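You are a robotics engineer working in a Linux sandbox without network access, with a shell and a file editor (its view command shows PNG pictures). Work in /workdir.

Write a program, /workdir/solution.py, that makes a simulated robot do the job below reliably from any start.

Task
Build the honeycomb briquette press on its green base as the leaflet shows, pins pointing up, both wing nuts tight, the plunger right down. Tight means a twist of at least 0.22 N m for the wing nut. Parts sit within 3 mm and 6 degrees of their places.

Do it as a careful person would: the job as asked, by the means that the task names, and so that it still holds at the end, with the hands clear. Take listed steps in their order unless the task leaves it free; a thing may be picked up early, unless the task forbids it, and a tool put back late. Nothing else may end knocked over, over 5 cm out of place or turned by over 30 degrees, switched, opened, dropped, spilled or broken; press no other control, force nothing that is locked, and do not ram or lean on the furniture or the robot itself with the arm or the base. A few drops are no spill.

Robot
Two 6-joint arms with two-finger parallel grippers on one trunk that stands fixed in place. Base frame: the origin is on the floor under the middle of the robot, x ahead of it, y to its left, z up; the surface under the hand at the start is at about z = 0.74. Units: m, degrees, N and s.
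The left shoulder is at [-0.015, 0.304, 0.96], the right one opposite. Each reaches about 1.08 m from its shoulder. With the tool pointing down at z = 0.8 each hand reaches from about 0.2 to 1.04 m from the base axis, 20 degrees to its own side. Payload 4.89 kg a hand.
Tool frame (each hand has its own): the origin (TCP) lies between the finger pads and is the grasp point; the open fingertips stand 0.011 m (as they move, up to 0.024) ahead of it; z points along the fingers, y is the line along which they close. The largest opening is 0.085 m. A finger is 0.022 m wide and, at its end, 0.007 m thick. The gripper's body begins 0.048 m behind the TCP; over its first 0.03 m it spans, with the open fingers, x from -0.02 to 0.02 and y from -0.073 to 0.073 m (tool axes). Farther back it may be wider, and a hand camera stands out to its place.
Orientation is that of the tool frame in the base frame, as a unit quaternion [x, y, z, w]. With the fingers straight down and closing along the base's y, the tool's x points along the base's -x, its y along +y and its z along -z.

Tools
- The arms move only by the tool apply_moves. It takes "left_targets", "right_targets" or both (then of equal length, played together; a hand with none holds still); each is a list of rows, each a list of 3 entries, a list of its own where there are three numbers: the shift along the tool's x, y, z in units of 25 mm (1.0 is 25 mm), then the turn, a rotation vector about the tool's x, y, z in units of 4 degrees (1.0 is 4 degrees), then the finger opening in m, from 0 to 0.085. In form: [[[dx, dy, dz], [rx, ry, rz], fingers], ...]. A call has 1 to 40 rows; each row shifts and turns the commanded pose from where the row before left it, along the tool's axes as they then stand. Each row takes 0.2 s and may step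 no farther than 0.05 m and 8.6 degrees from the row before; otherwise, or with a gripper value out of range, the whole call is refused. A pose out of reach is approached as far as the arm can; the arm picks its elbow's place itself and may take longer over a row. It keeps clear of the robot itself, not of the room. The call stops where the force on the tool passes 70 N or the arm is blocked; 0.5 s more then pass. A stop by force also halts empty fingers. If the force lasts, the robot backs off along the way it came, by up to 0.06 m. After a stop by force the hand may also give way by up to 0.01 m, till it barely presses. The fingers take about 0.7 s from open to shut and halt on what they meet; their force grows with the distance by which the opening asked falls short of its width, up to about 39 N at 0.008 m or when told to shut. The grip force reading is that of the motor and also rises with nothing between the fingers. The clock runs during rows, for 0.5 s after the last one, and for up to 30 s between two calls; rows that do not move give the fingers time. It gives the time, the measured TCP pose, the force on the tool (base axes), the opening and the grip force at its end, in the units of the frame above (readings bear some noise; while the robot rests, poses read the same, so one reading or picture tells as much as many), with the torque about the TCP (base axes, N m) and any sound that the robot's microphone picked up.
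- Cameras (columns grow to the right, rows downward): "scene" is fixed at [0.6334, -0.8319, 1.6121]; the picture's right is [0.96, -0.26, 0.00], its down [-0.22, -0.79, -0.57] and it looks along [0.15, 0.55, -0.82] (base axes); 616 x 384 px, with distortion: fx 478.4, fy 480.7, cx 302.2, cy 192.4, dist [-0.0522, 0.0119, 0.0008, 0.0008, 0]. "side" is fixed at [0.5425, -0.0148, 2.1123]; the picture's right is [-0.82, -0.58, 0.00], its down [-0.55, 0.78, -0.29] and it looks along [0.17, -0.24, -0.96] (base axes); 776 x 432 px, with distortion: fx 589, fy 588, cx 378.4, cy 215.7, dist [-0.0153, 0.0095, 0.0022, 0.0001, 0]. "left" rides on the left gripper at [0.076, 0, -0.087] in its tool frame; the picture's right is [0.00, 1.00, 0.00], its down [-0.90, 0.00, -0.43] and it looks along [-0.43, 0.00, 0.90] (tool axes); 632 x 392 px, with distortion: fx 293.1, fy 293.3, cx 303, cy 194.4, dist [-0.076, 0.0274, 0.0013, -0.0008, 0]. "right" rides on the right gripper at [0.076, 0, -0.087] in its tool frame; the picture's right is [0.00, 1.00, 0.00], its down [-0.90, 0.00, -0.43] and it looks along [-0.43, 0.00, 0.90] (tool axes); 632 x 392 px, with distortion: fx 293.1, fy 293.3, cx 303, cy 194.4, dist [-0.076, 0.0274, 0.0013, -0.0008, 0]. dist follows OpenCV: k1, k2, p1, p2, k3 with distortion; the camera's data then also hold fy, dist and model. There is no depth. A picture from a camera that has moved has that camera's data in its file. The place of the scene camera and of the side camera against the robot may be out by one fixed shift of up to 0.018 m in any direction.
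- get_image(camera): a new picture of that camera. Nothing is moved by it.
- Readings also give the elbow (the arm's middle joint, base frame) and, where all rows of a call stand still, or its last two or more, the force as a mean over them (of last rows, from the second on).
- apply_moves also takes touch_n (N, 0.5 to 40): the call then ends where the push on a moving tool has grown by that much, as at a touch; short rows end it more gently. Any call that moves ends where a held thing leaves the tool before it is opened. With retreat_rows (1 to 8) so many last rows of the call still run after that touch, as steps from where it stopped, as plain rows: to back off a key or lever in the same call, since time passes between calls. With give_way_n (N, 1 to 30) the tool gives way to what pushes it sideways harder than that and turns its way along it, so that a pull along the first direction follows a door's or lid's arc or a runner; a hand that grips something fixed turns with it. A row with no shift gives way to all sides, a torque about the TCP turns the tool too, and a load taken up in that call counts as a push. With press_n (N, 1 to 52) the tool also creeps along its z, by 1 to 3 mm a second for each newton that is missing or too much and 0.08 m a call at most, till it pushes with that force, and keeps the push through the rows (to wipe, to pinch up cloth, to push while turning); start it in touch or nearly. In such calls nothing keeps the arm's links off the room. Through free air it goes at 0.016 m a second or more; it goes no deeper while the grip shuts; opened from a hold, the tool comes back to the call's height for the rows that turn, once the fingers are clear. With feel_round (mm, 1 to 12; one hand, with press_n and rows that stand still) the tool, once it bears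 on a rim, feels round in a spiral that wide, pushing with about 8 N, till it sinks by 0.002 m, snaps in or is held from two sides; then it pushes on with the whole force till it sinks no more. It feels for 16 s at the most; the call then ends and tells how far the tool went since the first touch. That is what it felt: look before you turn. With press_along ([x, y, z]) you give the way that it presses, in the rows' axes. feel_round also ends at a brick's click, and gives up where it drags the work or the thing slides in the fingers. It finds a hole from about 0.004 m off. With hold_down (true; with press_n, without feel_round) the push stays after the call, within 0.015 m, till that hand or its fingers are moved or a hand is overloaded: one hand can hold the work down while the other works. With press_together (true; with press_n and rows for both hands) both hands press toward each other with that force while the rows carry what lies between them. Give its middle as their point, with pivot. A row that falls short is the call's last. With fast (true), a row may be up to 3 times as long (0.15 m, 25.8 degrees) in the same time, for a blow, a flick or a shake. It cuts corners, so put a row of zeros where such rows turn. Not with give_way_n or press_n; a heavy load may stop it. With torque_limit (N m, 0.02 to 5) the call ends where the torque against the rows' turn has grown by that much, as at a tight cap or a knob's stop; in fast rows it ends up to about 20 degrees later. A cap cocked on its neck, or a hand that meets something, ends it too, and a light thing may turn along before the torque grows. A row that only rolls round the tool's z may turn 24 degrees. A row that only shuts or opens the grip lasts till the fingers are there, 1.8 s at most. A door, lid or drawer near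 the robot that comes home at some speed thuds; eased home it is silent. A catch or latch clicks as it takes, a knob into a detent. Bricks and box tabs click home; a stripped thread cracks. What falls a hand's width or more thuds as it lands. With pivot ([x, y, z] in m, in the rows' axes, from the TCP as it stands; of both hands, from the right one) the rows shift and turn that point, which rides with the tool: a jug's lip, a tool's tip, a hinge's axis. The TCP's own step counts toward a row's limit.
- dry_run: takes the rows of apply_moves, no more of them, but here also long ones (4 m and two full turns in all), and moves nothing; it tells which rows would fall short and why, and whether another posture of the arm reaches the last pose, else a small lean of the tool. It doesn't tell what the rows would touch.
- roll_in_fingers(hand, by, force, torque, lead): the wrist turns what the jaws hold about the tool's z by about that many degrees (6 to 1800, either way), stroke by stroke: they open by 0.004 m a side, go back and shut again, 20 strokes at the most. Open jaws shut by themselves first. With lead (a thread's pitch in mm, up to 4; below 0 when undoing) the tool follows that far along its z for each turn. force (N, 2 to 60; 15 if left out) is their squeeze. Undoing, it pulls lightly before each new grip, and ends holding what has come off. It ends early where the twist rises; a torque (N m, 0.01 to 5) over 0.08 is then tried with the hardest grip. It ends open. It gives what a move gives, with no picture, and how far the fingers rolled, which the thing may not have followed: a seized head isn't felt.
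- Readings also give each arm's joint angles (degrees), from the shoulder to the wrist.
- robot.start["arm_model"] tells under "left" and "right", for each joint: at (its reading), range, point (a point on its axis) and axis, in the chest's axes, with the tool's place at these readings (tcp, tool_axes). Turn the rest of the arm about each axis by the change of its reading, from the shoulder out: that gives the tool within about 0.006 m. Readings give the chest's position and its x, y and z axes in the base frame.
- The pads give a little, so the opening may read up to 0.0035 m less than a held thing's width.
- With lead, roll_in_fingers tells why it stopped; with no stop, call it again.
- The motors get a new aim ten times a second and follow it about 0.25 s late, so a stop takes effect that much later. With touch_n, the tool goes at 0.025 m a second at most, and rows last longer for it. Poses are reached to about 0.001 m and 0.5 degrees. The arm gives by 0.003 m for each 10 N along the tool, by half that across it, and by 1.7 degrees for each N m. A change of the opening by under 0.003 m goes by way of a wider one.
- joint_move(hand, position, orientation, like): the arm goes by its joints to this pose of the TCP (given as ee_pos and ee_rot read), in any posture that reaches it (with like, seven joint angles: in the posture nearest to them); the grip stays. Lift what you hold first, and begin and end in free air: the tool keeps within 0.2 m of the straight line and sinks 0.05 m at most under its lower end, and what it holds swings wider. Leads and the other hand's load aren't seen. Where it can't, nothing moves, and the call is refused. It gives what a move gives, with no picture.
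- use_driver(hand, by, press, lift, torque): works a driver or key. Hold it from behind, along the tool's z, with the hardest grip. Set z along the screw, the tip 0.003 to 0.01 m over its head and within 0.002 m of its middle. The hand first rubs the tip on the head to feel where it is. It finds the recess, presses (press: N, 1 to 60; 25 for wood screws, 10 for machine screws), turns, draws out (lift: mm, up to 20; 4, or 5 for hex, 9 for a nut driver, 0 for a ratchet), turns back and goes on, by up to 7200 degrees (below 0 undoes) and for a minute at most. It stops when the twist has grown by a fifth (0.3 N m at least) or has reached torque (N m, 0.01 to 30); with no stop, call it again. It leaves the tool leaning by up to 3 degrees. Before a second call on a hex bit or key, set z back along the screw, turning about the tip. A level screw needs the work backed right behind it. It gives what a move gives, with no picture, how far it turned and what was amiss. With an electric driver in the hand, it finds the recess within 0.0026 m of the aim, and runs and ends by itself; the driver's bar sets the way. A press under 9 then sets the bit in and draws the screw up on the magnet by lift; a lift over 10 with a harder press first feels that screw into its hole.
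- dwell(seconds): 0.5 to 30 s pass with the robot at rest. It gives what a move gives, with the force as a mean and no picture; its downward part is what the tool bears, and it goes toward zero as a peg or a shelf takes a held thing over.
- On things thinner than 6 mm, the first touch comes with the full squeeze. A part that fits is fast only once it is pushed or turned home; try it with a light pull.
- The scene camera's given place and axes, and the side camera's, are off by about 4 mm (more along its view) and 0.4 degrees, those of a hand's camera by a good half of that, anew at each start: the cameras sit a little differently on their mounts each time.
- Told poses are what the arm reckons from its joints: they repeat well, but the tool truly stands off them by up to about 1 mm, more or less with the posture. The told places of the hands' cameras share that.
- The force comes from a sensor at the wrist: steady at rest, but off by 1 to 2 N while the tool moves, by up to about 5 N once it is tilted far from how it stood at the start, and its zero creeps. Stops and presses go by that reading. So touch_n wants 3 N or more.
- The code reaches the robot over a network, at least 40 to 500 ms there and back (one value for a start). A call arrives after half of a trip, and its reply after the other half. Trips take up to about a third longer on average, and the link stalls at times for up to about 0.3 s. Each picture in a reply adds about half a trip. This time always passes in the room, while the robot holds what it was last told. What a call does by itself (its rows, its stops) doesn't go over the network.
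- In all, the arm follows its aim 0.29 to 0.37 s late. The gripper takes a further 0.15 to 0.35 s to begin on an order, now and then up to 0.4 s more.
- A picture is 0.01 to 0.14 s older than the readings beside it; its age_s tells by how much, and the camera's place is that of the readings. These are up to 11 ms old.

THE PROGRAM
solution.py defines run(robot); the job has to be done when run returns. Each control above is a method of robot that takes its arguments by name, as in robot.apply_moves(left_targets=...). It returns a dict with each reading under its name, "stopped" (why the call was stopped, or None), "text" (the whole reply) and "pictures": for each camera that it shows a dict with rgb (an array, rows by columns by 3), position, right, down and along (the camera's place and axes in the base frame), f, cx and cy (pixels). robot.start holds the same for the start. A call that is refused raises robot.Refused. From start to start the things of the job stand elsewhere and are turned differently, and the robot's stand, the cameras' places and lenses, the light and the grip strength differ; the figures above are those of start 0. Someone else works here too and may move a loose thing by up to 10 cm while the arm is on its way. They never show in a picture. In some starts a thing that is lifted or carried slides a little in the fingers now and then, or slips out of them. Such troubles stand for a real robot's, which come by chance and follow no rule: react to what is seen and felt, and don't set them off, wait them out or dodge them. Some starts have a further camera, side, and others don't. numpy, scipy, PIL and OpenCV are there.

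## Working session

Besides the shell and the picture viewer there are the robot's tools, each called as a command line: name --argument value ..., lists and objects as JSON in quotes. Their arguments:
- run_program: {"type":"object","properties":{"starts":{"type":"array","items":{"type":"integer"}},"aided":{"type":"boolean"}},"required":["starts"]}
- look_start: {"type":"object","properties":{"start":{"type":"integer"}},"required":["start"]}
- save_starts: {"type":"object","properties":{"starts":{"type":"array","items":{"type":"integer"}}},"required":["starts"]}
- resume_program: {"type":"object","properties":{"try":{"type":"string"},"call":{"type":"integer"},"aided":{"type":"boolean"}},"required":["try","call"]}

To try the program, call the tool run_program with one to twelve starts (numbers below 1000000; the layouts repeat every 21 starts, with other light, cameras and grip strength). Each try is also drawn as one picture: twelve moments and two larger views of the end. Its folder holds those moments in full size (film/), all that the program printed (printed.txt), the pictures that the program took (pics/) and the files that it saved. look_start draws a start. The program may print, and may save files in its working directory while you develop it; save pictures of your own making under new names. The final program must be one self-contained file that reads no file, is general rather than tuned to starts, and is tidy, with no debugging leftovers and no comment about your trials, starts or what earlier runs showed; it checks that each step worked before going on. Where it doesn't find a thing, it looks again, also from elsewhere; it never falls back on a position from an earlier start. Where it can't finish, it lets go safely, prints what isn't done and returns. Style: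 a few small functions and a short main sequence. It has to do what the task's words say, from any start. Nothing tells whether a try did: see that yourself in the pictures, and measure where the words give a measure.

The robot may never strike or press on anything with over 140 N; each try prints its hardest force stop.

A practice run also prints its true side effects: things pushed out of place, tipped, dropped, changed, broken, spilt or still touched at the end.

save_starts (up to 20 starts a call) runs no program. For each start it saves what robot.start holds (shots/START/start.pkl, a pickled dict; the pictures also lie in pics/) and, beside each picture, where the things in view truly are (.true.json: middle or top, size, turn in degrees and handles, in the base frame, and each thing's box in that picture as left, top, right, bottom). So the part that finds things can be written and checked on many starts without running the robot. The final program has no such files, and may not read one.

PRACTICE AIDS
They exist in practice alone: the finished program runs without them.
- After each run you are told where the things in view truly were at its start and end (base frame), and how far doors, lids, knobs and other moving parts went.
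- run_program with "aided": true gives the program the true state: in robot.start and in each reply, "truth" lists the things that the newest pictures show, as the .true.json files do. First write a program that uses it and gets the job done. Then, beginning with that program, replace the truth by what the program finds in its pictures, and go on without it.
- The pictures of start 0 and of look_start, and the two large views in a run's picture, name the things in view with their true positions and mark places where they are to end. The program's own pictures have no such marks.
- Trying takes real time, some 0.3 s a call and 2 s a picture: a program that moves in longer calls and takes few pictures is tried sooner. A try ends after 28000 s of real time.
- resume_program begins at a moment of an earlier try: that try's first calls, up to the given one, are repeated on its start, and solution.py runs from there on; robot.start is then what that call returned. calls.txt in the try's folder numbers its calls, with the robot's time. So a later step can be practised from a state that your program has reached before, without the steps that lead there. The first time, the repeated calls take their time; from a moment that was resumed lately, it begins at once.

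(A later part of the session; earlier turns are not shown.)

```bash
cd /workdir && cat src/a_geom.py src/b_parts.py src/c_vision.py
```

```text
"""Builds the honeycomb briquette press with the right arm and its hand camera.

Every part has a wire model. It is found by colour, matched by its edges, looked at
again just before it is gripped, measured in the hand, set down by touch and checked.
Poses are 4 x 4 matrices in the robot's base frame; lengths are in m, angles in degrees.
"""
from contextlib import suppress
from copy import copy
from dataclasses import dataclass, field, replace
from functools import cached_property
from itertools import product
from operator import itemgetter

import cv2
import numpy as np
from scipy.ndimage import grey_closing, grey_erosion, maximum_filter
from scipy.spatial import cKDTree
from scipy.spatial.transform import Rotation


class Trouble(Exception):
    """A step did not work."""


# ---------------------------------------------------------------- geometry

def pose(x=0.0, y=0.0, z=0.0, yaw=0.0):
    return twist([x, y, z, 0, 0, yaw])


def twist(values):
    """The pose made of a shift and a rotation vector."""
    result = np.eye(4)
    result[:3, :3] = Rotation.from_rotvec(np.radians(values[3:])).as_matrix()
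    result[:3, 3] = values[:3]
    return result


def untwist(frame):
    return np.r_[frame[:3, 3], np.degrees(Rotation.from_matrix(frame[:3, :3]).as_rotvec())]


def inverse(frame):
    return np.linalg.inv(frame)


def apply(frame, points):
    return np.asarray(points) @ frame[:3, :3].T + frame[:3, 3]


def apply_each(frames, points):
    return points @ frames[:, :3, :3].transpose(0, 2, 1) + frames[:, None, :3, 3]


def raised(frame, height):
    return pose(z=height) @ frame


def heading(vector):
    return np.degrees(np.arctan2(vector[1], vector[0]))


def yaw_of(frame):
    return heading(frame[:3, 0])


def tilt_of(frame):
    return np.degrees(np.arccos(np.clip(frame[2, 2], -1, 1)))


def wrap(angle, period=360):
    return (angle + period / 2) % period - period / 2


def unit(vectors):
    return vectors / (np.linalg.norm(vectors, axis=-1, keepdims=True) + 1e-12)


def polar(radius, angle, z=0.0):
    angle = np.radians(angle)
    return np.stack(np.broadcast_arrays(radius * np.cos(angle), radius * np.sin(angle), z), -1)


def best_of(results):
    """Of results that begin with a score, the one with the highest."""
    return max(results, key=itemgetter(0))


def apart(first, second):
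    """Level distance between two poses."""
    return np.linalg.norm(first[:2, 3] - second[:2, 3])


# ---------------------------------------------------------------- the parts

def arc(centre, radius, count, start=0, end=360):
    """Edge points with their directions, six numbers each."""
    angles = start + (np.arange(count) + 0.5) * (end - start) / count
    return np.c_[centre + polar(radius, angles), polar(1, angles + 90)]


def line(start, end, count):
    start, end = np.array(start, float), np.array(end, float)
    share = (np.arange(count)[:, None] + 0.5) / count
    return np.c_[start + share * (end - start), np.tile(unit(end - start), (count, 1))]


def both_ends(*edges):
    """The edges together with their copy half a turn round."""
    edges = np.vstack(edges)
    return np.vstack([edges, edges * [-1, -1, 1, -1, -1, 1]])


def thinned(points):
    return points[np.unique(np.round(points / 0.003), axis=0, return_index=True)[1]]


def dotted(edges):
    points = np.vstack([edges[:, :3] + along * edges[:, 3:] for along in (0, -0.002, 0.002, -0.004, 0.004)])
    return thinned(points[points[:, 2] > -1e-6])


def honeycomb(radius, z):
    return np.vstack([arc(hole + [0, 0, z], radius, 12) for hole in HOLES])


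def ears(z, hole):
    return both_ends(arc([STUD, 0, z], hole, 14), arc([0.087, 0, z], 0.016, 10, -90, 90),
                     *[line([0.054, y, z], [0.087, y, z], 6) for y in (-0.016, 0.016)])


def wings():
    corners = [(0.0055, 0.011), (0.0111, 0.0237), (0.0177, 0.0237), (0.0188, 0.0135), (0.0132, 0.001)]
    return both_ends(*[line([a[0], y, a[1]], [b[0], y, b[1]], 3)
                       for a, b in zip(corners, corners[1:]) for y in (-0.0019, 0.0019)],
                     *[line([x, -0.0015, z], [x, 0.0015, z], 3) for x, z in corners[1:4]])


@dataclass
class Part:
    """A part's shape about the middle of its foot, and its colour."""
    name: str
    edges: np.ndarray
    period: float                               # it looks the same after this turn; 0 if round
    colour: tuple = ()                          # ranges of log(R/G) and log(G/B)
    patch: tuple = ()                           # radii with and without that colour, and their height
    rods: list = field(default_factory=list)    # round bodies: both ends, the radius at each
    rests: tuple = (0,)                         # heights over the table at which it may stand, as laid out first
    sunk: float = 0.0                           # so much of it may be hidden in a hole while it stands
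    stray: float = 0.36                         # it is looked for up to this far from the base

    def outline(self, eye):
        """The edges that can be seen from eye, the flanks of the round bodies among them."""
        edges = [self.edges]
        for start, end, first, last in self.rods:
            start, end = np.array(start), np.array(end)
            axis = unit(end - start)
            toward = eye - start - (eye - start) @ axis * axis
            sine = min(first / (np.linalg.norm(toward) + 1e-9), 1.0)
            for side in (-1, 1):
                out = unit(toward) * sine + side * np.cross(axis, unit(toward)) * np.sqrt(1 - sine ** 2)
                edges.append(line(start + first * out, end + last * out, 2 + int((end - start) @ axis / 0.006)))
        edges = np.vstack(edges)
        rays = edges[:, None, :3] + unit(eye - edges[:, None, :3]) * np.arange(0.003, 0.16, 0.004)[:, None]
        for start, end, first, last in self.rods:
            span = np.subtract(end, start)
            share = (rays - start) @ span / (span @ span)
            off = np.linalg.norm(rays - start - share[..., None] * span, axis=-1)
            seen = ~((share > 0) & (share < 1) & (off < 0.93 * (first + share * (last - first)))).any(1)
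            edges, rays = edges[seen], rays[seen]
        return edges

    @cached_property
    def surface(self):
        """Points all along the part's edges, flanks and foot."""
        foot = self.edges[self.edges[:, 2] == self.edges[:, 2].min()] * [1, 1, 0, 1, 1, 1]
        return dotted(np.vstack([foot] + [self.outline(eye) for eye in polar(0.3, np.arange(0, 360, 72), 0.3)]))

    @cached_property
    def middle(self):
        return self.surface.mean(0)

    @cached_property
    def outlines(self):
        """A few points of the outline as it is seen from each of the SIDES."""
        return np.array([edges[np.linspace(0, len(edges) - 1, 28).astype(int)]
                         for edges in map(self.outline, self.middle + 0.3 * SIDES)])

    @cached_property
    def solid(self):
        """The surface, with the faces within its edges filled in."""
        rim = dotted(self.edges)
        return thinned(np.vstack([self.surface] + [rim * [share, share, 1] for share in np.linspace(1, 0, 30)]))


SIDES = unit(np.random.default_rng(0).normal(size=(400, 3)))
STUD = 0.088                                    # the studs' distance from the middle of the base
HOLES = np.vstack([[0, 0, 0], polar(0.028, np.arange(0, 360, 60))])
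BOLTS = both_ends(*[arc([0.09, y, 0.004], 0.0055, 12) for y in (-0.042, 0.042)])[:, :3]
BASE_HEIGHT = 0.022
SLOTS = 0.032 * np.arange(-3, 4)                # along the pin block
GREY = ((-0.3, 0.07), (-0.25, 0.08))
YELLOW = ((-0.05, 0.5), (0.6, 4))

BASE = Part("base", np.vstack([honeycomb(0.0065, 0), both_ends(
    line([-0.1, 0.057, 0], [0.1, 0.057, 0], 16), line([0.107, -0.05, 0], [0.107, 0.05, 0], 8))]),
    180, ((-2, -0.25), (0, 0.5)), (0.045, 0.125, 0),
    [([x, 0, 0], [x, 0, 0.024], 0.004, 0.004) for x in (-STUD, STUD)])
PLATE = Part("lifting plate", np.vstack([honeycomb(0.007, 0.006), ears(0.006, 0.005), both_ends(
    arc([0, 0, 0.006], 0.052, 20, 22, 158))]), 180, GREY, (0.043, 0.064, 0.006), rests=(0.014, 0))
OTHER_FACE = twist([0, 0, 0.012, 180, 0, 0])    # the plate looks the same from both
PIN = Part("pin", np.vstack([arc([0, 0, 0.086], 0.0024, 14), arc([0, 0, 0], 0.006, 14)]), 0, sunk=0.02, stray=0.25,
           rests=(0.006, 0),
           rods=[([0, 0, 0], [0, 0, 0.076], 0.006, 0.006), ([0, 0, 0.076], [0, 0, 0.086], 0.006, 0.0024)])
END_FOR_END = twist([0, 0, 0.086, 0, 180, 0])
RACK = Part("pin block", both_ends(line([-0.112, 0.024, 0.024], [0.112, 0.024, 0.024], 24),
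                                   line([0.112, -0.024, 0.024], [0.112, 0.024, 0.024], 6)), 180)
BARREL = Part("barrel", np.vstack([arc([0, 0, 0.07], 0.048, 40), arc([0, 0, 0.07], 0.045, 40), ears(0.005, 0.0048)]),
              180, ((0.35, 3), (-0.3, 0.6)), (0.04, 0.075, 0.06), [([0, 0, 0.005], [0, 0, 0.069], 0.048, 0.048)])
NUT = Part("wing nut", np.vstack([wings(), both_ends(
    arc([0, 0, 0.011], 0.0043, 8, 0, 180), arc([0, 0, 0.011], 0.009, 8, 25, 155), arc([0, 0, 0], 0.009, 12, 20, 160))]),
    180, YELLOW, (0.006, 0.028, 0.009), [([0, 0, 0], [0, 0, 0.011], 0.009, 0.009)],
    rests=(0, 0.022, 0.033, 0.037, 0.041), stray=0.28)
COLLAR = Part("collar", np.vstack([arc([0, 0, 0.034], 0.062, 60), arc([0, 0, 0.012], 0.045, 30)]),
              0, YELLOW, (0.055, 0.078, 0.026), stray=0.31)
PLUNGER = Part("plunger", np.vstack([honeycomb(0.0072, 0.006), arc([0, 0, 0.006], 0.044, 36)]),
               180, GREY, (0.039, 0.056, 0.006),
               [([0, -0.05, 0.132], [0, 0.05, 0.132], 0.011, 0.011)]
               + [([0, y, 0.006], [0, y, 0.122], 0.003, 0.003) for y in (-0.037, 0.037)])


# ---------------------------------------------------------------- seeing

def sample(image, pixels, method=cv2.INTER_LINEAR):
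    """The image at a two-dimensional array of pixel places; zero outside."""
    return cv2.remap(image, pixels.astype(np.float32), None, method)


def grain_of(image, floor):
    """The direction of the edge at each pixel, as a vector at twice its angle; shorter for faint edges."""
    across, down = (np.atleast_3d(cv2.Sobel(image, cv2.CV_32F, *order, scale=1 / 8)) for order in ((1, 0), (0, 1)))
    doubled = np.dstack([(across ** 2 - down ** 2).sum(2), (2 * across * down).sum(2)])
    return doubled / ((across ** 2 + down ** 2).sum(2)[..., None] + floor)


class View:
    """A picture with its camera. mount corrects the told place of the camera."""

    def __init__(self, picture, mount=np.eye(4)):
        self.told = np.eye(4)
        self.told[:3] = np.array([picture[key] for key in ("right", "down", "along", "position")]).T
        self.mount = mount
        self.focal = np.array([picture["f"], picture.get("fy", picture["f"])])
        self.middle = np.array([picture["cx"], picture["cy"]])
        self.lens = picture.get("dist", [0] * 5)
        rgb = picture["rgb"].astype(np.float32)
        self.light = cv2.GaussianBlur((rgb / 255) ** 2, (0, 0), 0.7)
        logs = np.log(cv2.GaussianBlur(rgb, (0, 0), 0.9) + 4)
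        self.tint, self.blue = -np.diff(logs, axis=2), logs[..., 2].copy()
        self.grain = cv2.GaussianBlur(grain_of(logs, 0.003), (0, 0), 0.8)
        self.free = np.pad(np.ones(np.subtract(rgb.shape[:2], 8), np.float32), 4)

    @property
    def camera(self):
        return self.told @ self.mount

    def project(self, points, camera=None):
        local = apply(inverse(self.camera if camera is None else camera), points)
        x, y = np.moveaxis(np.clip(local[..., :2] / np.maximum(local[..., 2:], 1e-3), -2, 2), -1, 0)
        k1, k2, p1, p2 = self.lens[:4]
        square = x * x + y * y
        gain = 1 + k1 * square + k2 * square ** 2 + 2 * p1 * y + 2 * p2 * x
        return np.stack([x * gain + p2 * square, y * gain + p1 * square], -1) * self.focal + self.middle

    def without(self, bodies):
        """The view with all left out that these convex bodies cover."""
        view = copy(self)
        view.free = self.free.copy()
        for corners in bodies:
            cv2.fillConvexPoly(view.free, cv2.convexHull(self.project(corners).round().astype(np.int32)), 0)
        view.grain = self.grain * view.free[..., None]
        return view

    def matches(self, colour):
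        """How well each pixel has the colour, from 0 to 1."""
        low, high = np.array(colour, np.float32).T
        return np.clip(np.minimum(self.tint - low, high - self.tint).min(2) / 0.08 + 0.5, 0, 1) * self.free

    def outline(self, part, place):
        """The part's edges in sight: their points on the part, their pixels and their normals there."""
        edges = part.outline(apply(inverse(place), self.camera[:3, 3]))
        edges = edges[edges[:, 2] >= part.sunk * (tilt_of(place) < 15)]
        pixels = self.project(apply(place, edges[:, :3]))
        along = unit(self.project(apply(place, edges[:, :3] + 1e-4 * edges[:, 3:])) - pixels)
        seen = sample(self.free, pixels[None])[0] > 0.99
        return edges[seen, :3], pixels[seen], along[seen, ::-1] * [1, -1]

    def nearest_edges(self, pixels, normals, reach):
        """The picture's edges next to these pixels, along the normals, and a weight for each."""
        steps = np.arange(-reach - 1, reach + 1.01, 0.25)
        profile = sample(self.light, pixels[:, None] + steps[:, None] * normals[:, None], cv2.INTER_CUBIC)
        slope = np.linalg.norm((profile[:, 4:] - profile[:, :-4]) / (profile.mean(1, keepdims=True) + 0.004), axis=2)
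        before, here, after, steps = slope[:, :-2], slope[:, 1:-1], slope[:, 2:], steps[3:-3]
        peaks = np.sqrt(here) * (here >= before) * (here > after) * np.exp(-0.5 * (steps / reach) ** 2)
        best = np.arange(len(pixels)), peaks.argmax(1)
        fine = (before - after)[best] / np.minimum((before - 2 * here + after)[best], -1e-6) / 8
        weight = np.clip(here[best] / 0.25, 0, 1) ** 2 * (peaks[best] > 0)
        return pixels + normals * (steps[best[1]] + np.clip(fine, -0.25, 0.25))[:, None], weight


def agreement(views, part, place, shifts=np.zeros((1, 2))):
    """How well the pictures show the part's edges, from -1 to 1, for each level shift of place."""
    total, count = np.zeros(len(shifts)), 0
    for view in views:
        points, pixels, normals = view.outline(part, place)
        if len(points):
            flow = [view.project(apply(place, points) + step) - pixels for step in 0.001 * np.eye(3)[:2]]
            grain = sample(view.grain, pixels + np.tensordot(shifts / 0.001, flow, 1))
            doubled = np.c_[normals[:, 0] ** 2 - normals[:, 1] ** 2, 2 * normals.prod(1)]
            total += grain.reshape(len(shifts), -1) @ doubled.ravel()
            count += len(points)
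    return total / max(count, len(part.edges) * (0.3 + 0.2 * len(views)))


def square_grid(reach, step):
    steps = np.arange(-round(reach / step), round(reach / step) + 1) * step
    return np.stack(np.meshgrid(steps, steps), -1)


def search(views, part, place, reach, swing):
    """The best match within reach of place and within swing of its yaw."""
    shifts = square_grid(reach, 0.0015).reshape(-1, 2)
    step = min(0.2 / np.linalg.norm(part.edges[:, :2], axis=1).max(), 10)
    turns = np.linspace(-swing, swing, 2 * int(swing / step + 0.5) + 1) if part.period else [0]
    scores = np.array([agreement(views, part, place @ pose(yaw=turn), shifts) for turn in turns])
    turn, shift = np.unravel_index(scores.argmax(), scores.shape)
    return pose(*shifts[shift]) @ place @ pose(yaw=turns[turn])


ON_TABLE = [0.01, 0.01, 0, 0, 0, 5]
IN_ITS_HOLE = [0.001, 0.001, 0, 0, 0, 0]
ANY_WAY = [0.003] * 3 + [3] * 3
MOUNT_PLAY = [0.003] * 3 + [0.4] * 3


def fit(views, part, place, play=ON_TABLE, frame=None, mount_play=[0] * 6, reaches=(4, 2.5, 1.5, 1.5)):
    """Draws the part onto the pictures' edges. play is how far it may be off along and about the axes
    of frame (level ones if left out); with mount_play, the camera's mount is corrected along with it."""
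    frame = pose(*apply(place, part.middle)) if frame is None else frame
    scale, mount = np.r_[play, mount_play], views[0].mount
    basis = np.diag(scale)[scale > 0]
    state = np.zeros(len(basis))

    def unpack(state):
        change = state @ basis
        return frame @ twist(change[:6]) @ inverse(frame) @ place, mount @ twist(change[6:])

    def misses(state, found):
        where, mounted = unpack(state)
        return np.concatenate([((view.project(apply(where, points), view.told @ mounted) - edges) * normals).sum(1)
                               for view, points, normals, edges, _ in found])

    for reach in reaches:
        outlines = [(view, *view.outline(part, unpack(state)[0])) for view in views]
        found = [(view, points, normals, *view.nearest_edges(pixels, normals, reach))
                 for view, points, pixels, normals in outlines if len(points)]
        if not found:
            break
        miss = misses(state, found)
        slopes = np.array([(misses(state + 0.01 * e, found) - miss) / 0.01 for e in np.eye(len(state))]).T
        step = 0 * state
        for _ in range(8):
            weight = np.concatenate([item[-1] for item in found]) / (1 + ((miss + slopes @ step) * 4 / reach) ** 2)
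            step = -np.linalg.solve(slopes.T * weight @ slopes + np.eye(len(state)), slopes.T * weight @ miss + state)
        state = state + step
        for view in views:
            view.mount = unpack(state)[1]
    return unpack(state)[0]


def true_mount(views, base):
    """Corrects the camera's mount in views of the base from all sides, and gives the base's pose."""
    def match(shift):
        for view in views:
            view.mount = pose(*shift)
        place = search(views, BASE, base, 0.009, 0)
        return agreement(views, BASE, place)[0], place
    base = pose(*base[:3, 3], np.median([yaw_of(fit([view], BASE, search([view], BASE, base, 0.02, 6)))
                                         for view in views]))
    _, base = match(max(square_grid(0.012, 0.002).reshape(-1, 2), key=lambda shift: match(shift)[0]))
    return fit(views, BASE, base, mount_play=MOUNT_PLAY, reaches=(4, 4, 2.5, 1.5, 1.5))


def colour_map(views, part, place, reach):
    """Cells around place and how much the pictures have a patch of the part's colour and size there."""
    inner, outer, height = part.patch
    cells = square_grid(reach + outer, 0.003) + place[:2, 3]
    points = np.dstack([cells, np.full(cells.shape[:2], place[2, 3] + height)])
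    pixels = [view.project(points) for view in views]
    colour = sum(sample(view.matches(part.colour), at) for view, at in zip(views, pixels))
    colour /= sum(sample(view.free, at) for view, at in zip(views, pixels)) + 0.5
    radii = np.linalg.norm(square_grid(outer + 0.003, 0.003), axis=2)
    inside, outside = (abs(radii - radius) < 0.003 for radius in (inner, outer))
    scores = cv2.filter2D(colour, -1, inside / inside.sum() - outside / outside.sum())
    return cells, scores * (np.linalg.norm(cells - place[:2, 3], axis=2) <= reach)


def edge_map(views, part, place, reach):
    """The same for a round part without a colour of its own, by its edges alone."""
    shifts = square_grid(0.02, 0.002)
    scores = np.block([[agreement(views, part, pose(*tile) @ place, shifts.reshape(-1, 2)).reshape(shifts.shape[:2])
                        for tile in row] for row in square_grid(reach, 0.042)])
    return square_grid((len(scores) - 1) * 0.001, 0.002) + place[:2, 3], scores


def find(views, part, place, reach, count=3):
    """Upright parts within reach of place, at its height: (score, pose), the best first."""
    cells, scores = (colour_map if part.colour else edge_map)(views, part, place, reach)
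    tops = (scores == maximum_filter(scores, 9)) & (scores > 0.1)
    results = []
    for k in np.argsort(-scores[tops])[:count]:
        spot = pose(*cells[tops][k], place[2, 3])
        spot = fit(views, part, search(views, part, spot, 0.009 if part.colour else 0.002, part.period / 2))
        colour = colour_map(views, part, spot, 0.001)[1].max() if part.colour else scores[tops][k]
        results.append(((agreement(views, part, spot)[0] + colour) / 2, spot))
    results.sort(key=lambda result: -result[0])
    return [result for k, result in enumerate(results)
            if all(apart(result[1], other[1]) > 0.012 for other in results[:k])]


def find_rack(views, place, reach):
    """The pin block within reach of place, by its row of pins: (score, pose)."""
    def row_score(rack):
        return np.mean([agreement(views, PIN, rack @ pose(slot, 0, PIN.rests[0]), shifts).max() for slot in SLOTS])
    cells, scores = edge_map(views, PIN, raised(place, PIN.rests[0]), reach)
    rows, columns = np.indices(scores.shape)
    grid, scores, best = np.dstack([columns, rows]), np.clip(scores, 0, 0.4).astype(np.float32), (0, place)
    for yaw in np.arange(0, 180, 0.75):
        total = np.mean([sample(scores, grid + slot[:2] / 0.002) for slot in polar(SLOTS, yaw)], axis=0)
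        if total.max() > best[0]:
            best = total.max(), pose(*cells.reshape(-1, 2)[total.argmax()], place[2, 3], yaw)
    shifts = square_grid(0.002, 0.001).reshape(-1, 2)
    rack = max((best[1] @ pose(slot) for slot in SLOTS[1:-1]), key=row_score)
    return row_score(rack), rack


def gleam(view, places):
    """How well a bright streak runs the length of a pin, and no farther, at each of the places."""
    feet, axes = places[:, None, :3, 3], places[:, None, :3, 2]
    points = feet + axes * np.r_[-0.006, np.linspace(0.005, 0.078, 6), 0.092][:, None]
    eye = unit(view.camera[:3, 3] - feet)
    side, top = unit(np.cross(axes, eye)), unit(np.cross(axes, np.cross(eye + [0, 0, 1], axes)))
    bright, *flanks = (sample(view.blue, view.project(points + 0.0057 * out)) for out in (top, side, -side))
    streak = np.clip((bright - np.max(flanks, axis=0)) / 0.4, -0.3, 1) * sample(view.free, view.project(points))
    return streak[:, 1:-1].mean(1) - np.clip(streak[:, [0, -1]], 0, 1).mean(1) / 2


def match_ends(view, place):
    """Slides a pin along and across its length to where its ends fit the edges and greyness: (score, pose)."""
    along, across = np.arange(-0.06, 0.1461, 0.0005)[:, None, None], np.arange(-0.017, 0.0171, 0.0005)[:, None]
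    side = unit(np.cross(place[:3, 2], view.camera[:3, 3] - apply(place, PIN.middle)))
    cells = place[:3, 3] + along * place[:3, 2] + across * side
    pixels = view.project(cells)
    grey = -sample(view.tint, pixels).sum(2)
    seen = np.dstack([grain_of(np.log(sample(view.light, pixels) + 0.003), 0.008),
                      np.interp(grey, np.percentile(grey, (50, 88)), (0, 1))]) * sample(view.free, pixels)[..., None]
    hull = np.vstack([arc(rod[end], rod[end + 2], 24)[:, :3] for rod in PIN.rods for end in (0, 1)])
    hull = cv2.convexHull((16 * view.project(apply(place, hull))).astype(np.int32))
    shape = cv2.GaussianBlur(sample(cv2.fillConvexPoly(0 * view.free, hull, 1, shift=4), pixels), (0, 0), 0.8)
    model = np.dstack([grain_of(shape, 0.05), 2 * (shape - cv2.GaussianBlur(shape, (0, 0), 3))])
    model = (model * np.where(abs(along - 0.043) > 0.026, 1, 0.2))[100:-100, 13:-13]
    scores = cv2.matchTemplate(seen.astype(np.float32), model.astype(np.float32), cv2.TM_CCORR)
    best = np.unravel_index(scores.argmax(), scores.shape)
    return scores[best] / (abs(model).sum() + 1e-6), pose(*cells[best] - cells[100, 13]) @ place


def match_pin(view, place, swing=0):
    """The best match for a pin that points the way of place, and how much better it is than the other way."""
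    middle = pose(*apply(place, [0, 0, 0.043]))
    turned = [middle @ pose(yaw=turn) @ inverse(middle) @ place for turn in range(-swing, swing + 1, 2)]
    ahead, back = (best_of(match_ends(view, guess @ way) for guess in turned) for way in (np.eye(4), END_FOR_END))
    return *best_of([ahead, (back[0], back[1] @ END_FOR_END)]), ahead[0] - back[0]


def match_hole(views, seat):
    """The best match for a pin that stands in a hole, however it leans there."""
    leans = [twist([0, 0, 0.007, *lean, 0]) @ pose(z=-0.007) for lean in square_grid(4.5, 1.5).reshape(-1, 2)]
    return best_of((agreement(views, PIN, seat @ lean)[0], seat @ lean) for lean in leans if tilt_of(lean) < 5.5)


def likeness(views, part, places):
    """A quick score up to 1 for each of many poses: by the part's edges and its colour, or a lying pin's gleam."""
    total, seen, standing = np.zeros(len(places)), 0.5, places[:, 2, 2] ** 2
    for view in views:
        eyes = np.einsum("nij,ni->nj", places[:, :3, :3], view.camera[:3, 3] - places[:, :3, 3]) - part.middle
        edges = part.outlines[(eyes @ SIDES.T).argmax(1)]
        pixels, ahead = (view.project(apply_each(places, edges[..., :3] + step * edges[..., 3:])) for step in (0, 1e-4))
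        x, y = np.moveaxis(unit(ahead - pixels), -1, 0)
        edged = (sample(view.grain, pixels) * np.dstack([y * y - x * x, -2 * x * y])).sum(2).mean(1)
        if part.colour:
            colour = cv2.GaussianBlur(cv2.dilate(view.matches(part.colour), None), (0, 0), 1) * view.free
            total += edged + sample(colour, pixels).mean(1)
        else:
            total += edged * (1 + standing) + gleam(view, places) * (1 - standing)
        seen += sample(view.free, pixels).mean(1)
    return total / seen / 2


def hunt(score, part, near, ground):
    """The best pose for a part that rests on the ground in any way: random poses, bred by their score."""
    rng, count = np.random.default_rng(0), 30000
    turns = Rotation.from_quat(rng.normal(size=(count, 4)) * np.where(np.arange(count)[:, None] % 4, 1, [0, 0, 1, 1]))
    middles = rng.normal(near, rng.uniform(0.02, 0.15, (count, 1)))
    hull = part.surface[::len(part.surface) // 40] - part.middle
    for scale in np.geomspace(1, 0.06, 14):
        places = np.tile(np.eye(4), (len(middles), 1, 1))
        places[:, :3, :3], places[:, :2, 3] = turns.as_matrix(), middles[:, :2]
        points = apply_each(places, hull)
        rest, steep = (ground(points) - points[..., 2]).max(1), places[:, 2, 2] > 0.9
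        middles[:, 2] = np.clip(middles[:, 2], rest - 0.001 - part.sunk * steep, rest + 0.003)
        places[:, :3, 3] = middles - turns.apply(part.middle)
        order = np.argsort(4 * np.minimum(middles[:, 2] - ground(middles[:, None])[:, 0], 0.014) - score(places))
        kinds = np.c_[middles / 0.02, 1.5 * places[:, :3, 2], 1.5 * abs(places[:, :3, 0]) * bool(part.period)].round()
        best = order[np.sort(np.unique(kinds[order], axis=0, return_index=True)[1])][:int(600 * scale ** 1.5)]
        young = np.repeat(best, int(40 / scale ** 0.7))
        size = scale * rng.random((len(young), 1)) ** 1.5 * (np.diff(young, prepend=-1) == 0)[:, None]
        flips = np.pi * np.eye(10, 3)[rng.integers(0, 10, len(young))] * (size > 0)
        nudges = rng.normal(0, 0.4 * size, flips.shape)
        turns = Rotation.from_rotvec(nudges) * turns[young] * Rotation.from_rotvec(flips)
        middles = rng.normal(middles[young], 0.015 * size)
    return places[order[0]]


def fingertip(opening):
    """How far the fingertips stand ahead of the TCP."""
    return np.sqrt(0.0575 ** 2 - (opening / 2 - 0.0057) ** 2) - 0.0335


def finger_bodies(tool, opening):
    tip = fingertip(opening) + 0.0005
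    return [apply(tool, [[x, side * (opening / 2 + y), z] for z, half, thick in sections
                         for x in (-half, half) for y in (0.0003, thick)]) for side in (-1, 1)
            for sections in (((tip, 0.012, 0.009), (tip - 0.007, 0.012, 0.015), (tip - 0.042, 0.013, 0.016)),
                             ((tip - 0.04, 0.015, 0.016), (tip - 0.046, 0.02, 0.03), (-0.07, 0.02, 0.065)))]
```

```bash
cd /workdir && cat src/d_hand.py src/e_bench.py
```

```text
# ---------------------------------------------------------------- the hand

DOWN = np.diag([-1.0, 1, -1, 1])    # fingers down, closing along y, the camera on the -x side
SHOULDER = np.array([0.06, -0.42, 0.96])
REACH = 0.812                       # from the shoulder to the first wrist joint
CAMERA = np.array([0.076, 0, -0.087])
APPROACH = 0.03                     # the hand looks at a thing from this far before its grasp
SCATTER = np.array([0.0003] * 3 + [0.2] * 3)


def wrist(tool):
    """The way from the shoulder to the first wrist joint, and the hand's roll from the middle of its range."""
    centre = apply(tool, [0, 0, -0.242]) - SHOULDER
    side = polar(1, heading(centre) + np.degrees(np.arccos(0.134 / np.hypot(*centre[:2]))))
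    link = unit(np.cross(tool[:3, 2], side))
    return centre - 0.134 * side - 0.1 * link, heading(-link @ tool[:3, :3])


def within_reach(tool):
    way = wrist(tool)[0]
    return pose(*unit(way) * min(REACH - np.linalg.norm(way), 0)) @ tool


def lean_of(tool):
    return tilt_of(tool @ DOWN)


def upright(tool):
    """The pose turned the shortest way till the fingers point straight down."""
    return tool @ twist(np.r_[0, 0, 0, unit(np.cross(tool[2, :3], [0, 0, 1])) * lean_of(tool)])


def boxes(opening):
    """The hand from its fingertips to its wrist: least and greatest x, y and z of each section.
    The gripper's body is drawn out backward, as the hand comes and goes that way."""
    tip, half = fingertip(opening), opening / 2
    return np.array([[(left, -wide, back), (right, wide, front)] for left, right, wide, back, front in [
        (-0.011, 0.011, half + 0.007, tip - 0.007, tip),
        (-0.012, 0.012, half + 0.013, tip - 0.042, tip - 0.007),
        (-0.02, 0.02, half + 0.036, tip - 0.06, tip - 0.042),
        (-0.02, 0.02, half / 4 + 0.063, -0.135, tip - 0.06),
        (-0.06, 0, 0.025, -0.2, -0.078),
        (-0.045, 0.1, 0.045, -0.2, -0.085),
        (-0.07, 0.07, 0.07, -0.31, -0.19)]])


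def room(tool, opening, points):
    """The gap between the hand and the nearest of these points."""
    local = apply(inverse(tool), points)
    return min(np.maximum(low - local, local - high).max(1).min() for low, high in boxes(opening))


def hidden(tool, points):
    """Whether any of the points keeps the approaching hand's camera from seeing where the fingertips go."""
    sight = np.linspace(CAMERA - [0, 0, APPROACH], [0, 0, fingertip(0)], 40)
    return cKDTree(apply(tool, sight)).query(points, distance_upper_bound=0.004)[0].min() < 1


def lowest(tool, opening):
    return tool[2, 3] + (boxes(opening) * tool[2, :3]).min(1).sum(1).min()


def between(start, goal, step):
    """Poses on the straight way to goal; the wrist rolls the way round that its range allows."""
    turn = wrist(goal)[1] - wrist(start)[1]
    turn += wrap(heading(-goal[:3, 0]) - heading(-start[:3, 0]) - turn)
    lean = untwist(inverse(start) @ pose(yaw=-turn) @ goal)[3:]
    way = goal[:3, 3] - start[:3, 3]
    count = int(np.ceil(max(np.linalg.norm(way) / step, (abs(turn) + np.linalg.norm(lean)) / 8, 1)))
    path = []
    for share in np.arange(1, count + 1) / count:
        path.append(pose(yaw=share * turn) @ start @ twist(np.r_[0, 0, 0, share * lean]))
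        path[-1][:3, 3] = start[:3, 3] + share * way
    return path


def through(goals, step):
    """Poses on the way from the first of the goals through all the others."""
    return [place for start, goal in zip(goals, goals[1:]) for place in between(start, goal, step)]


class Hand:
    """The right arm with its fingers and camera."""

    def __init__(self, robot):
        self.robot, self.mount, self.opening = robot, np.eye(4), 0.085
        self.held = 0.0                 # the width of what is in the fingers
        self.clear = 0.9                # the height that clears everything on the table
        self.note(robot.start)
        self.aim = self.tool

    def note(self, reply):
        """Takes in a reply's readings; tells whether the call ran to its end."""
        self.tool = pose(*reply["right_ee_pos"])
        self.tool[:3, :3] = Rotation.from_quat(reply["right_ee_rot"]).as_matrix()
        self.width = reply["right_gripper_width"]
        self.force, self.torque = np.array(reply["right_force"]), np.array(reply["right_ft_torque"])
        return not reply.get("stopped")

    def follow(self, path, loaded=False, **options):
        """Goes through the poses, a row each. In free air, the aim takes up any miss beyond the arm's scatter."""
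        steps = [untwist(inverse(a) @ b) for a, b in zip([self.aim] + path, path)]
        rows = [[list(step[:3] / 0.025), list(step[3:] / 4), self.opening] for step in steps]
        try:
            done = all(self.note(self.robot.apply_moves(right_targets=rows[k:k + 40], **options))
                       for k in range(0, len(rows), 40))
        except self.robot.Refused as refusal:
            self.aim = self.tool
            raise Trouble(f"a move was refused ({refusal})") from refusal
        miss = untwist(inverse(path[-1]) @ self.tool) * (not loaded)
        self.aim = path[-1] @ twist(miss - np.clip(miss, -SCATTER, SCATTER)) if done else self.tool
        if self.width < self.held * 0.4:
            self.held = 0.0
            raise Trouble("it slipped out of the fingers")
        return done

    def move(self, *goals, step=0.03, **options):
        path = through([self.aim, *goals], step)
        return self.follow([within_reach(place) for place in path + path[-1:]], **options)

    def rise(self, height, **options):
        return self.move(raised(self.aim, height), **options)

    def go(self, *goals):
        if not self.move(*goals) or apart(within_reach(goals[-1]), self.tool) > 0.005:
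            raise Trouble("the hand did not get to its goal")

    def travel(self, goal):
        """Takes the empty hand up, across with the fingers pointing down, and down to goal."""
        height = max(self.clear + 0.025, goal[2, 3])
        start, end = (raised(place, max(height - place[2, 3], 0)) for place in (self.tool, goal))
        self.go(start, upright(start), upright(end), end, goal)

    def settle(self, goal):
        """Ends right on goal. The last steps are downward ones, as tiny corrections alone are not followed."""
        for height in (0.008, 0.004, 0):
            self.go(raised(goal, height))

    def fingers(self, opening):
        self.opening, self.held = opening, 0.0
        self.follow([self.aim] * 2, loaded=True)

    def look(self):
        reply = self.robot.get_image(camera="right")
        return View(reply["pictures"]["right"], self.mount).without(finger_bodies(self.tool, self.width))


# ---------------------------------------------------------------- the table

@dataclass(eq=False)
class Thing:
    """A part and what is known of it."""
    part: Part
    place: np.ndarray                           # where it was last seen or put
    lost: bool = True
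    doubtful: bool = False                      # of a lying pin: which end is its tip
    grip: np.ndarray = None                     # its pose in the tool's frame while it is held
    misses: list = field(default_factory=list)  # poses at which the hand failed to take it
    balks: list = field(default_factory=list)   # grasps on the way to which the hand met something

    @property
    def fallen(self):
        return tilt_of(self.place) > 40

    def give_up_place(self):
        """Notes that the hand could not take the thing where it was thought to be."""
        self.lost = True
        self.misses.append(self.place)

    def failures(self, places):
        """How often the hand failed at about each of these poses."""
        middles = apply_each(np.array([*self.misses, *places]), self.part.middle[None])[:, 0, :2]
        count = len(self.misses)
        return (np.linalg.norm(middles[count:, None] - middles[:count], axis=2) < 0.024).sum(1)


def survey(hand, place, turn=0):
    """Eight pictures from above place, all the way round."""
    hand.opening = 0.085
    views = []
    for yaw, ahead, height in ([(y, 0.04, 0.25) for y in (-45, -135)] + [(y, 0, 0.16) for y in (-135, -45, 45, 135)]
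                               + [(y, 0.04, 0.25) for y in (135, 45)]):
        height = max(place[2, 3] + height, hand.clear + 0.025)
        hand.travel(within_reach(pose(*place[:2, 3], height, yaw + turn) @ pose(ahead) @ DOWN))
        views.append(hand.look())
    return views


def find_base(hand):
    """The base's pose and the survey that shows it."""
    views = [View(picture) for picture in hand.robot.start["pictures"].values()]
    level = pose(0.6, -0.2, 0.74 + BASE_HEIGHT)
    cells, scores = colour_map(views, BASE, level, 0.7)
    place = pose(*cells.reshape(-1, 2)[scores.argmax()], level[2, 3])
    for turn in (0, 20):
        views = survey(hand, place, turn)
        for _, base in find(views, BASE, place, 0.1 + turn / 100, 1):
            place = base = true_mount(views, pose(*base[:3, 3], wrap(yaw_of(base), 180)))
            if agreement(views, BASE, base)[0] > 0.6:
                base = fit(views, BASE, raised(base, feel_height(hand, base)), mount_play=MOUNT_PLAY)
                hand.mount = views[0].mount
                log('base', untwist(base), untwist(hand.mount), agreement(views, BASE, base))
                return base, views
    raise Trouble("the base was not found")


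def feel_height(hand, base):
    """How much higher the base's top is felt than it was thought to be."""
    spot = base @ pose(0.055, 0, fingertip(0)) @ DOWN
    hand.opening = 0
    hand.go(raised(spot, 0.06), raised(spot, 0.008))
    if hand.move(raised(spot, -0.01), step=0.001, touch_n=4):
        raise Trouble("the base was not felt")
    return hand.tool[2, 3] - spot[2, 3]


def leaving_out(views, things):
    bodies = [apply(thing.place, np.vstack([thing.part.surface * [1.05, 1.05, share] for share in (0, 1)]))
              for thing in things if not thing.lost]
    return [view.without(bodies) for view in views]


class Bench:
    """The base and the parts around it."""

    def __init__(self, hand):
        self.hand = hand
        self.base, views = find_base(hand)
        self.table = raised(self.base, -BASE_HEIGHT)
        self.things = [Thing(part, self.table) for part in [PLATE, BARREL, COLLAR, PLUNGER, NUT, NUT] + [PIN] * 7]
        self.plate, self.barrel, self.collar, self.plunger = self.things[:4]
        self.nuts, self.pins = self.things[4:6], self.things[6:]
        self.fixtures = [apply(self.base, BASE.solid), apply(self.base, BOLTS)]
        for thing in self.things[:6]:
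            level = raised(self.table, thing.part.rests[0])
            for score, place in find(self.only(thing.part, views), thing.part, level, thing.part.stray, 8)[:1]:
                log('spot', thing.part.name, score, untwist(place))
                thing.place, thing.lost = place, score < 0.47
        if not self.plate.lost:
            self.fixtures.append(apply(raised(self.plate.place, -0.006), PLATE.solid))
        score, rack = find_rack(self.only(PIN, views), self.table, 0.33)
        log('rack', score, untwist(rack))
        if score > 0.25:
            self.fixtures.append(apply(rack, RACK.solid))
            for pin, slot in zip(self.pins, SLOTS):
                pin.place, pin.lost = fit(views, PIN, rack @ pose(slot, 0, PIN.rests[0])), False
        self.slots = [pin.place for pin in self.pins if not pin.lost]
        self.before = views, [copy(thing) for thing in self.things]

    def only(self, part, views):
        """The views without the known things that could be taken for this part."""
        return leaving_out(views, [other for other in self.things
                                   if other.part.colour == part.colour or part is PIN and other.part is not PLATE])

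    def relief(self):
        """The height of the table and the low things on it, as a function of points."""
        points, corner = self.points(None), self.table[:3, 3] - [0.6, 0.6, 0]
        points = (points[points[:, 2] < corner[2] + 0.035] - corner) / 0.003
        heights = np.zeros((400, 400), np.float32)
        np.maximum.at(heights, tuple(np.clip(points[:, 1::-1].round().astype(int), 0, 399).T), points[:, 2] * 0.003)
        heights = grey_erosion(grey_closing(heights, 5), 3)
        return lambda points: corner[2] + sample(heights, (points - corner)[..., :2] / 0.003, cv2.INTER_NEAREST)

    def spot(self, thing, views, seats, reach):
        """The thing's likeliest pose in a survey, with its score: in a seat, standing within reach of where
        it was, or fallen. Whatever else looked like it in the survey before counts against a pose."""
        def score(places):
            away = np.linalg.norm(apply_each(places, part.middle[None])[:, 0] - self.table[:3, 3], axis=1)
            return (likeness(shown, part, places) - np.clip(likeness(before, part, places), 0, 1)
                    - 10 * np.maximum(away - part.stray, 0) - 0.06 * thing.failures(places).clip(0, 2))
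        part, (before, things) = thing.part, self.before
        slots = [slot for slot in self.slots if all(pin.lost or apart(pin.place, slot) > 0.01 for pin in self.pins)
                 and thing.failures([slot])[0] < 3]
        for seat in (seats + slots) * (part is PIN):
            match, place = match_hole(views, seat)
            log('hole', untwist(seat)[:2], '%.2f' % match)
            if match > 0.31:
                return 1.0, place
        before = leaving_out(self.only(part, before), [other for other in things if other.part is part])
        shown = self.only(part, views)
        fallen = hunt(score, part, thing.place[:3, 3], self.relief())
        if part is PLATE and tilt_of(fallen) > 90:
            fallen = fallen @ OTHER_FACE
        places = [fallen]
        if part is not PIN:
            places = [fit(shown, part, fallen, [0.003] * 3 + [10] * 3, reaches=(4, 4, 2.5, 2.5, 1.5, 1.5))]
            places += [fit(shown, part, seat) for seat in seats]
        for rest in part.rests:
            level = pose(*thing.place[:2, 3], self.table[2, 3] + rest)
            places += [place for _, place in find(shown, part, level, reach)]
        bonus = 0.2 if part is PIN else 0.06 if tilt_of(places[0]) < 40 else 0.02
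        scores = score(np.array(places)) + bonus * (np.arange(len(places)) > 0)
        log('spot', part.name, np.sort(scores[1:])[::-1][:4].round(2), scores[0].round(2), untwist(places[0]), 'tilt %.0f' % tilt_of(places[0]), '->', untwist(places[scores.argmax()]))
        return scores.max(), places[scores.argmax()]

    def locate(self, thing, seats=()):
        """Looks for a thing whose place is not known: from over the base, and in doubt from nearer to it."""
        if not thing.lost:
            return
        if len(thing.misses) > 11:
            raise Trouble(f"the {thing.part.name} cannot be picked up")
        best, centre = (-1, thing.place), self.base
        for turn, reach, least in ((0, 0.13, 0.48), (20, 0.13, 0.48), (-20, 0.3, 0.42), (0, 0.3, 0.33)):
            views = survey(self.hand, centre, turn)
            best = best_of([best, self.spot(thing, views, list(seats), reach)])
            if best[0] > least:
                thing.place, thing.lost = best[1], False
                self.hand.clear = max(self.points(None)[:, 2].max() + 0.015, 0.9)
                return
            way = ((best[1] if best[0] > 0.3 else thing.place) - self.base)[:3, 3] * [1, 1, 0]
            centre = pose(*unit(way) * min(np.linalg.norm(way), 0.11)) @ self.base
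        raise Trouble(f"the {thing.part.name} was not found")

    def review(self):
        """Surveys the table anew, and looks for whatever is no longer where it was."""
        views = survey(self.hand, self.base)
        log('review', np.round([agreement(views, thing.part, thing.place)[0] for thing in self.things], 2))
        for thing in self.things:
            thing.lost |= agreement(views, thing.part, thing.place)[0] < (0.29 if thing.part is PIN else 0.15)
        for thing in self.things:
            self.locate(thing, [thing.place])
        self.before = views, [copy(thing) for thing in self.things]

    def points(self, but):
        """Points all over the fixtures and the other things."""
        return np.vstack(self.fixtures + [apply(thing.place, thing.part.solid) for thing in self.things
                                          if thing is not but and not thing.lost])

    def margin(self, tool, opening, points):
        """The least of the hand's margins at this pose: room, reach and roll. Below zero it does not go there."""
        way, roll = wrist(tool)
        margins = [0.015, (REACH - np.linalg.norm(way)) / 3, (168 - abs(roll)) / 1500, (65 - lean_of(tool)) / 300]
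        if lowest(tool, opening) < self.table[2, 3]:
            margins.append(lowest(tool, opening) - self.table[2, 3])
        if lean_of(tool) > 27:
            margins += self.leaning_margins(tool, points)
        return min(margins + [room(tool, opening, points)]) if min(margins) > -0.01 else min(margins) - 0.1

    def leaning_margins(self, tool, points):
        """A leaning hand keeps its wrist over the parts or the robot's side, and low only toward the robot."""
        centre, way = self.base[:3, 3], wrist(tool)[0]
        joint = SHOULDER + way + polar(np.array([0, 0.07, 0.14]), heading(way) + 90)
        over = 0.25 - apart(tool @ pose(z=-0.242), pose(*centre + 0.15 * unit(SHOULDER - centre)))
        near = 0.22 - apart(pose(*joint[0]), pose(*centre - 0.25 * unit(centre * [1, 1, 0])))
        height = joint[0, 2] - self.table[2, 3]
        gap = np.linalg.norm(points[::5, None] - joint, axis=2).min() - 0.06
        return [over / 3, max(height - 0.165, min(height - 0.085, near / 3)), gap]

    def ease(self, tool, opening, points):
        """The margin, with a liking for the camera toward the press."""
        margin = self.margin(tool, opening, points)
        return margin - (margin < 0) - 0.02 * apart(tool @ pose(0.08), self.base) - 5e-6 * abs(wrist(tool)[1])

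    def easiest(self, thing, places, grasp, opening):
        """Of these places for the thing, the one that is easiest for the hand."""
        points = self.points(thing)
        return max(places, key=lambda at: self.ease(at @ grasp, opening, points) - 0.02 * apart(at, thing.place))

    def route(self, thing, goal):
        """The hand's way with the held thing to goal: round the press, and no higher than it has to be."""
        def kept_out(tool):
            outward = (tool @ thing.grip - self.base)[:3, 3] * [1, 1, 0]
            return pose(*unit(outward) * max(radius - np.linalg.norm(outward), 0)) @ tool
        start, points = self.hand.aim, self.points(thing)
        radius = min(apart(tool @ thing.grip, self.base) for tool in (start, goal))
        path = [*[upright(tool) for tool in (start, goal) if lean_of(tool) > 30], goal]
        for _ in range(3):
            path = through([start, *map(kept_out, path[:-1]), goal], 0.025)
        path = [start] + path
        swept = [apply(tool @ thing.grip, thing.part.solid) for tool in path]
        feet = [body[:, 2].min() for body in swept]
        under = cKDTree(np.vstack(swept)[:, :2]).query(points[:, :2], distance_upper_bound=0.01)[0] < 1
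        height = max(points[under, 2].max(initial=self.table[2, 3] + 0.025) + 0.015, feet[0] + 0.02, feet[-1])
        for height in height + np.arange(0, 0.15, 0.01):
            level = [raised(tool, height - foot) for tool, foot in zip(path, feet)]
            if min(room(tool, self.hand.width, points) for tool in level) > 0.006:
                break
        log('route', thing.part.name, 'foot %.3f' % height, len(path))
        return level + [goal]
```

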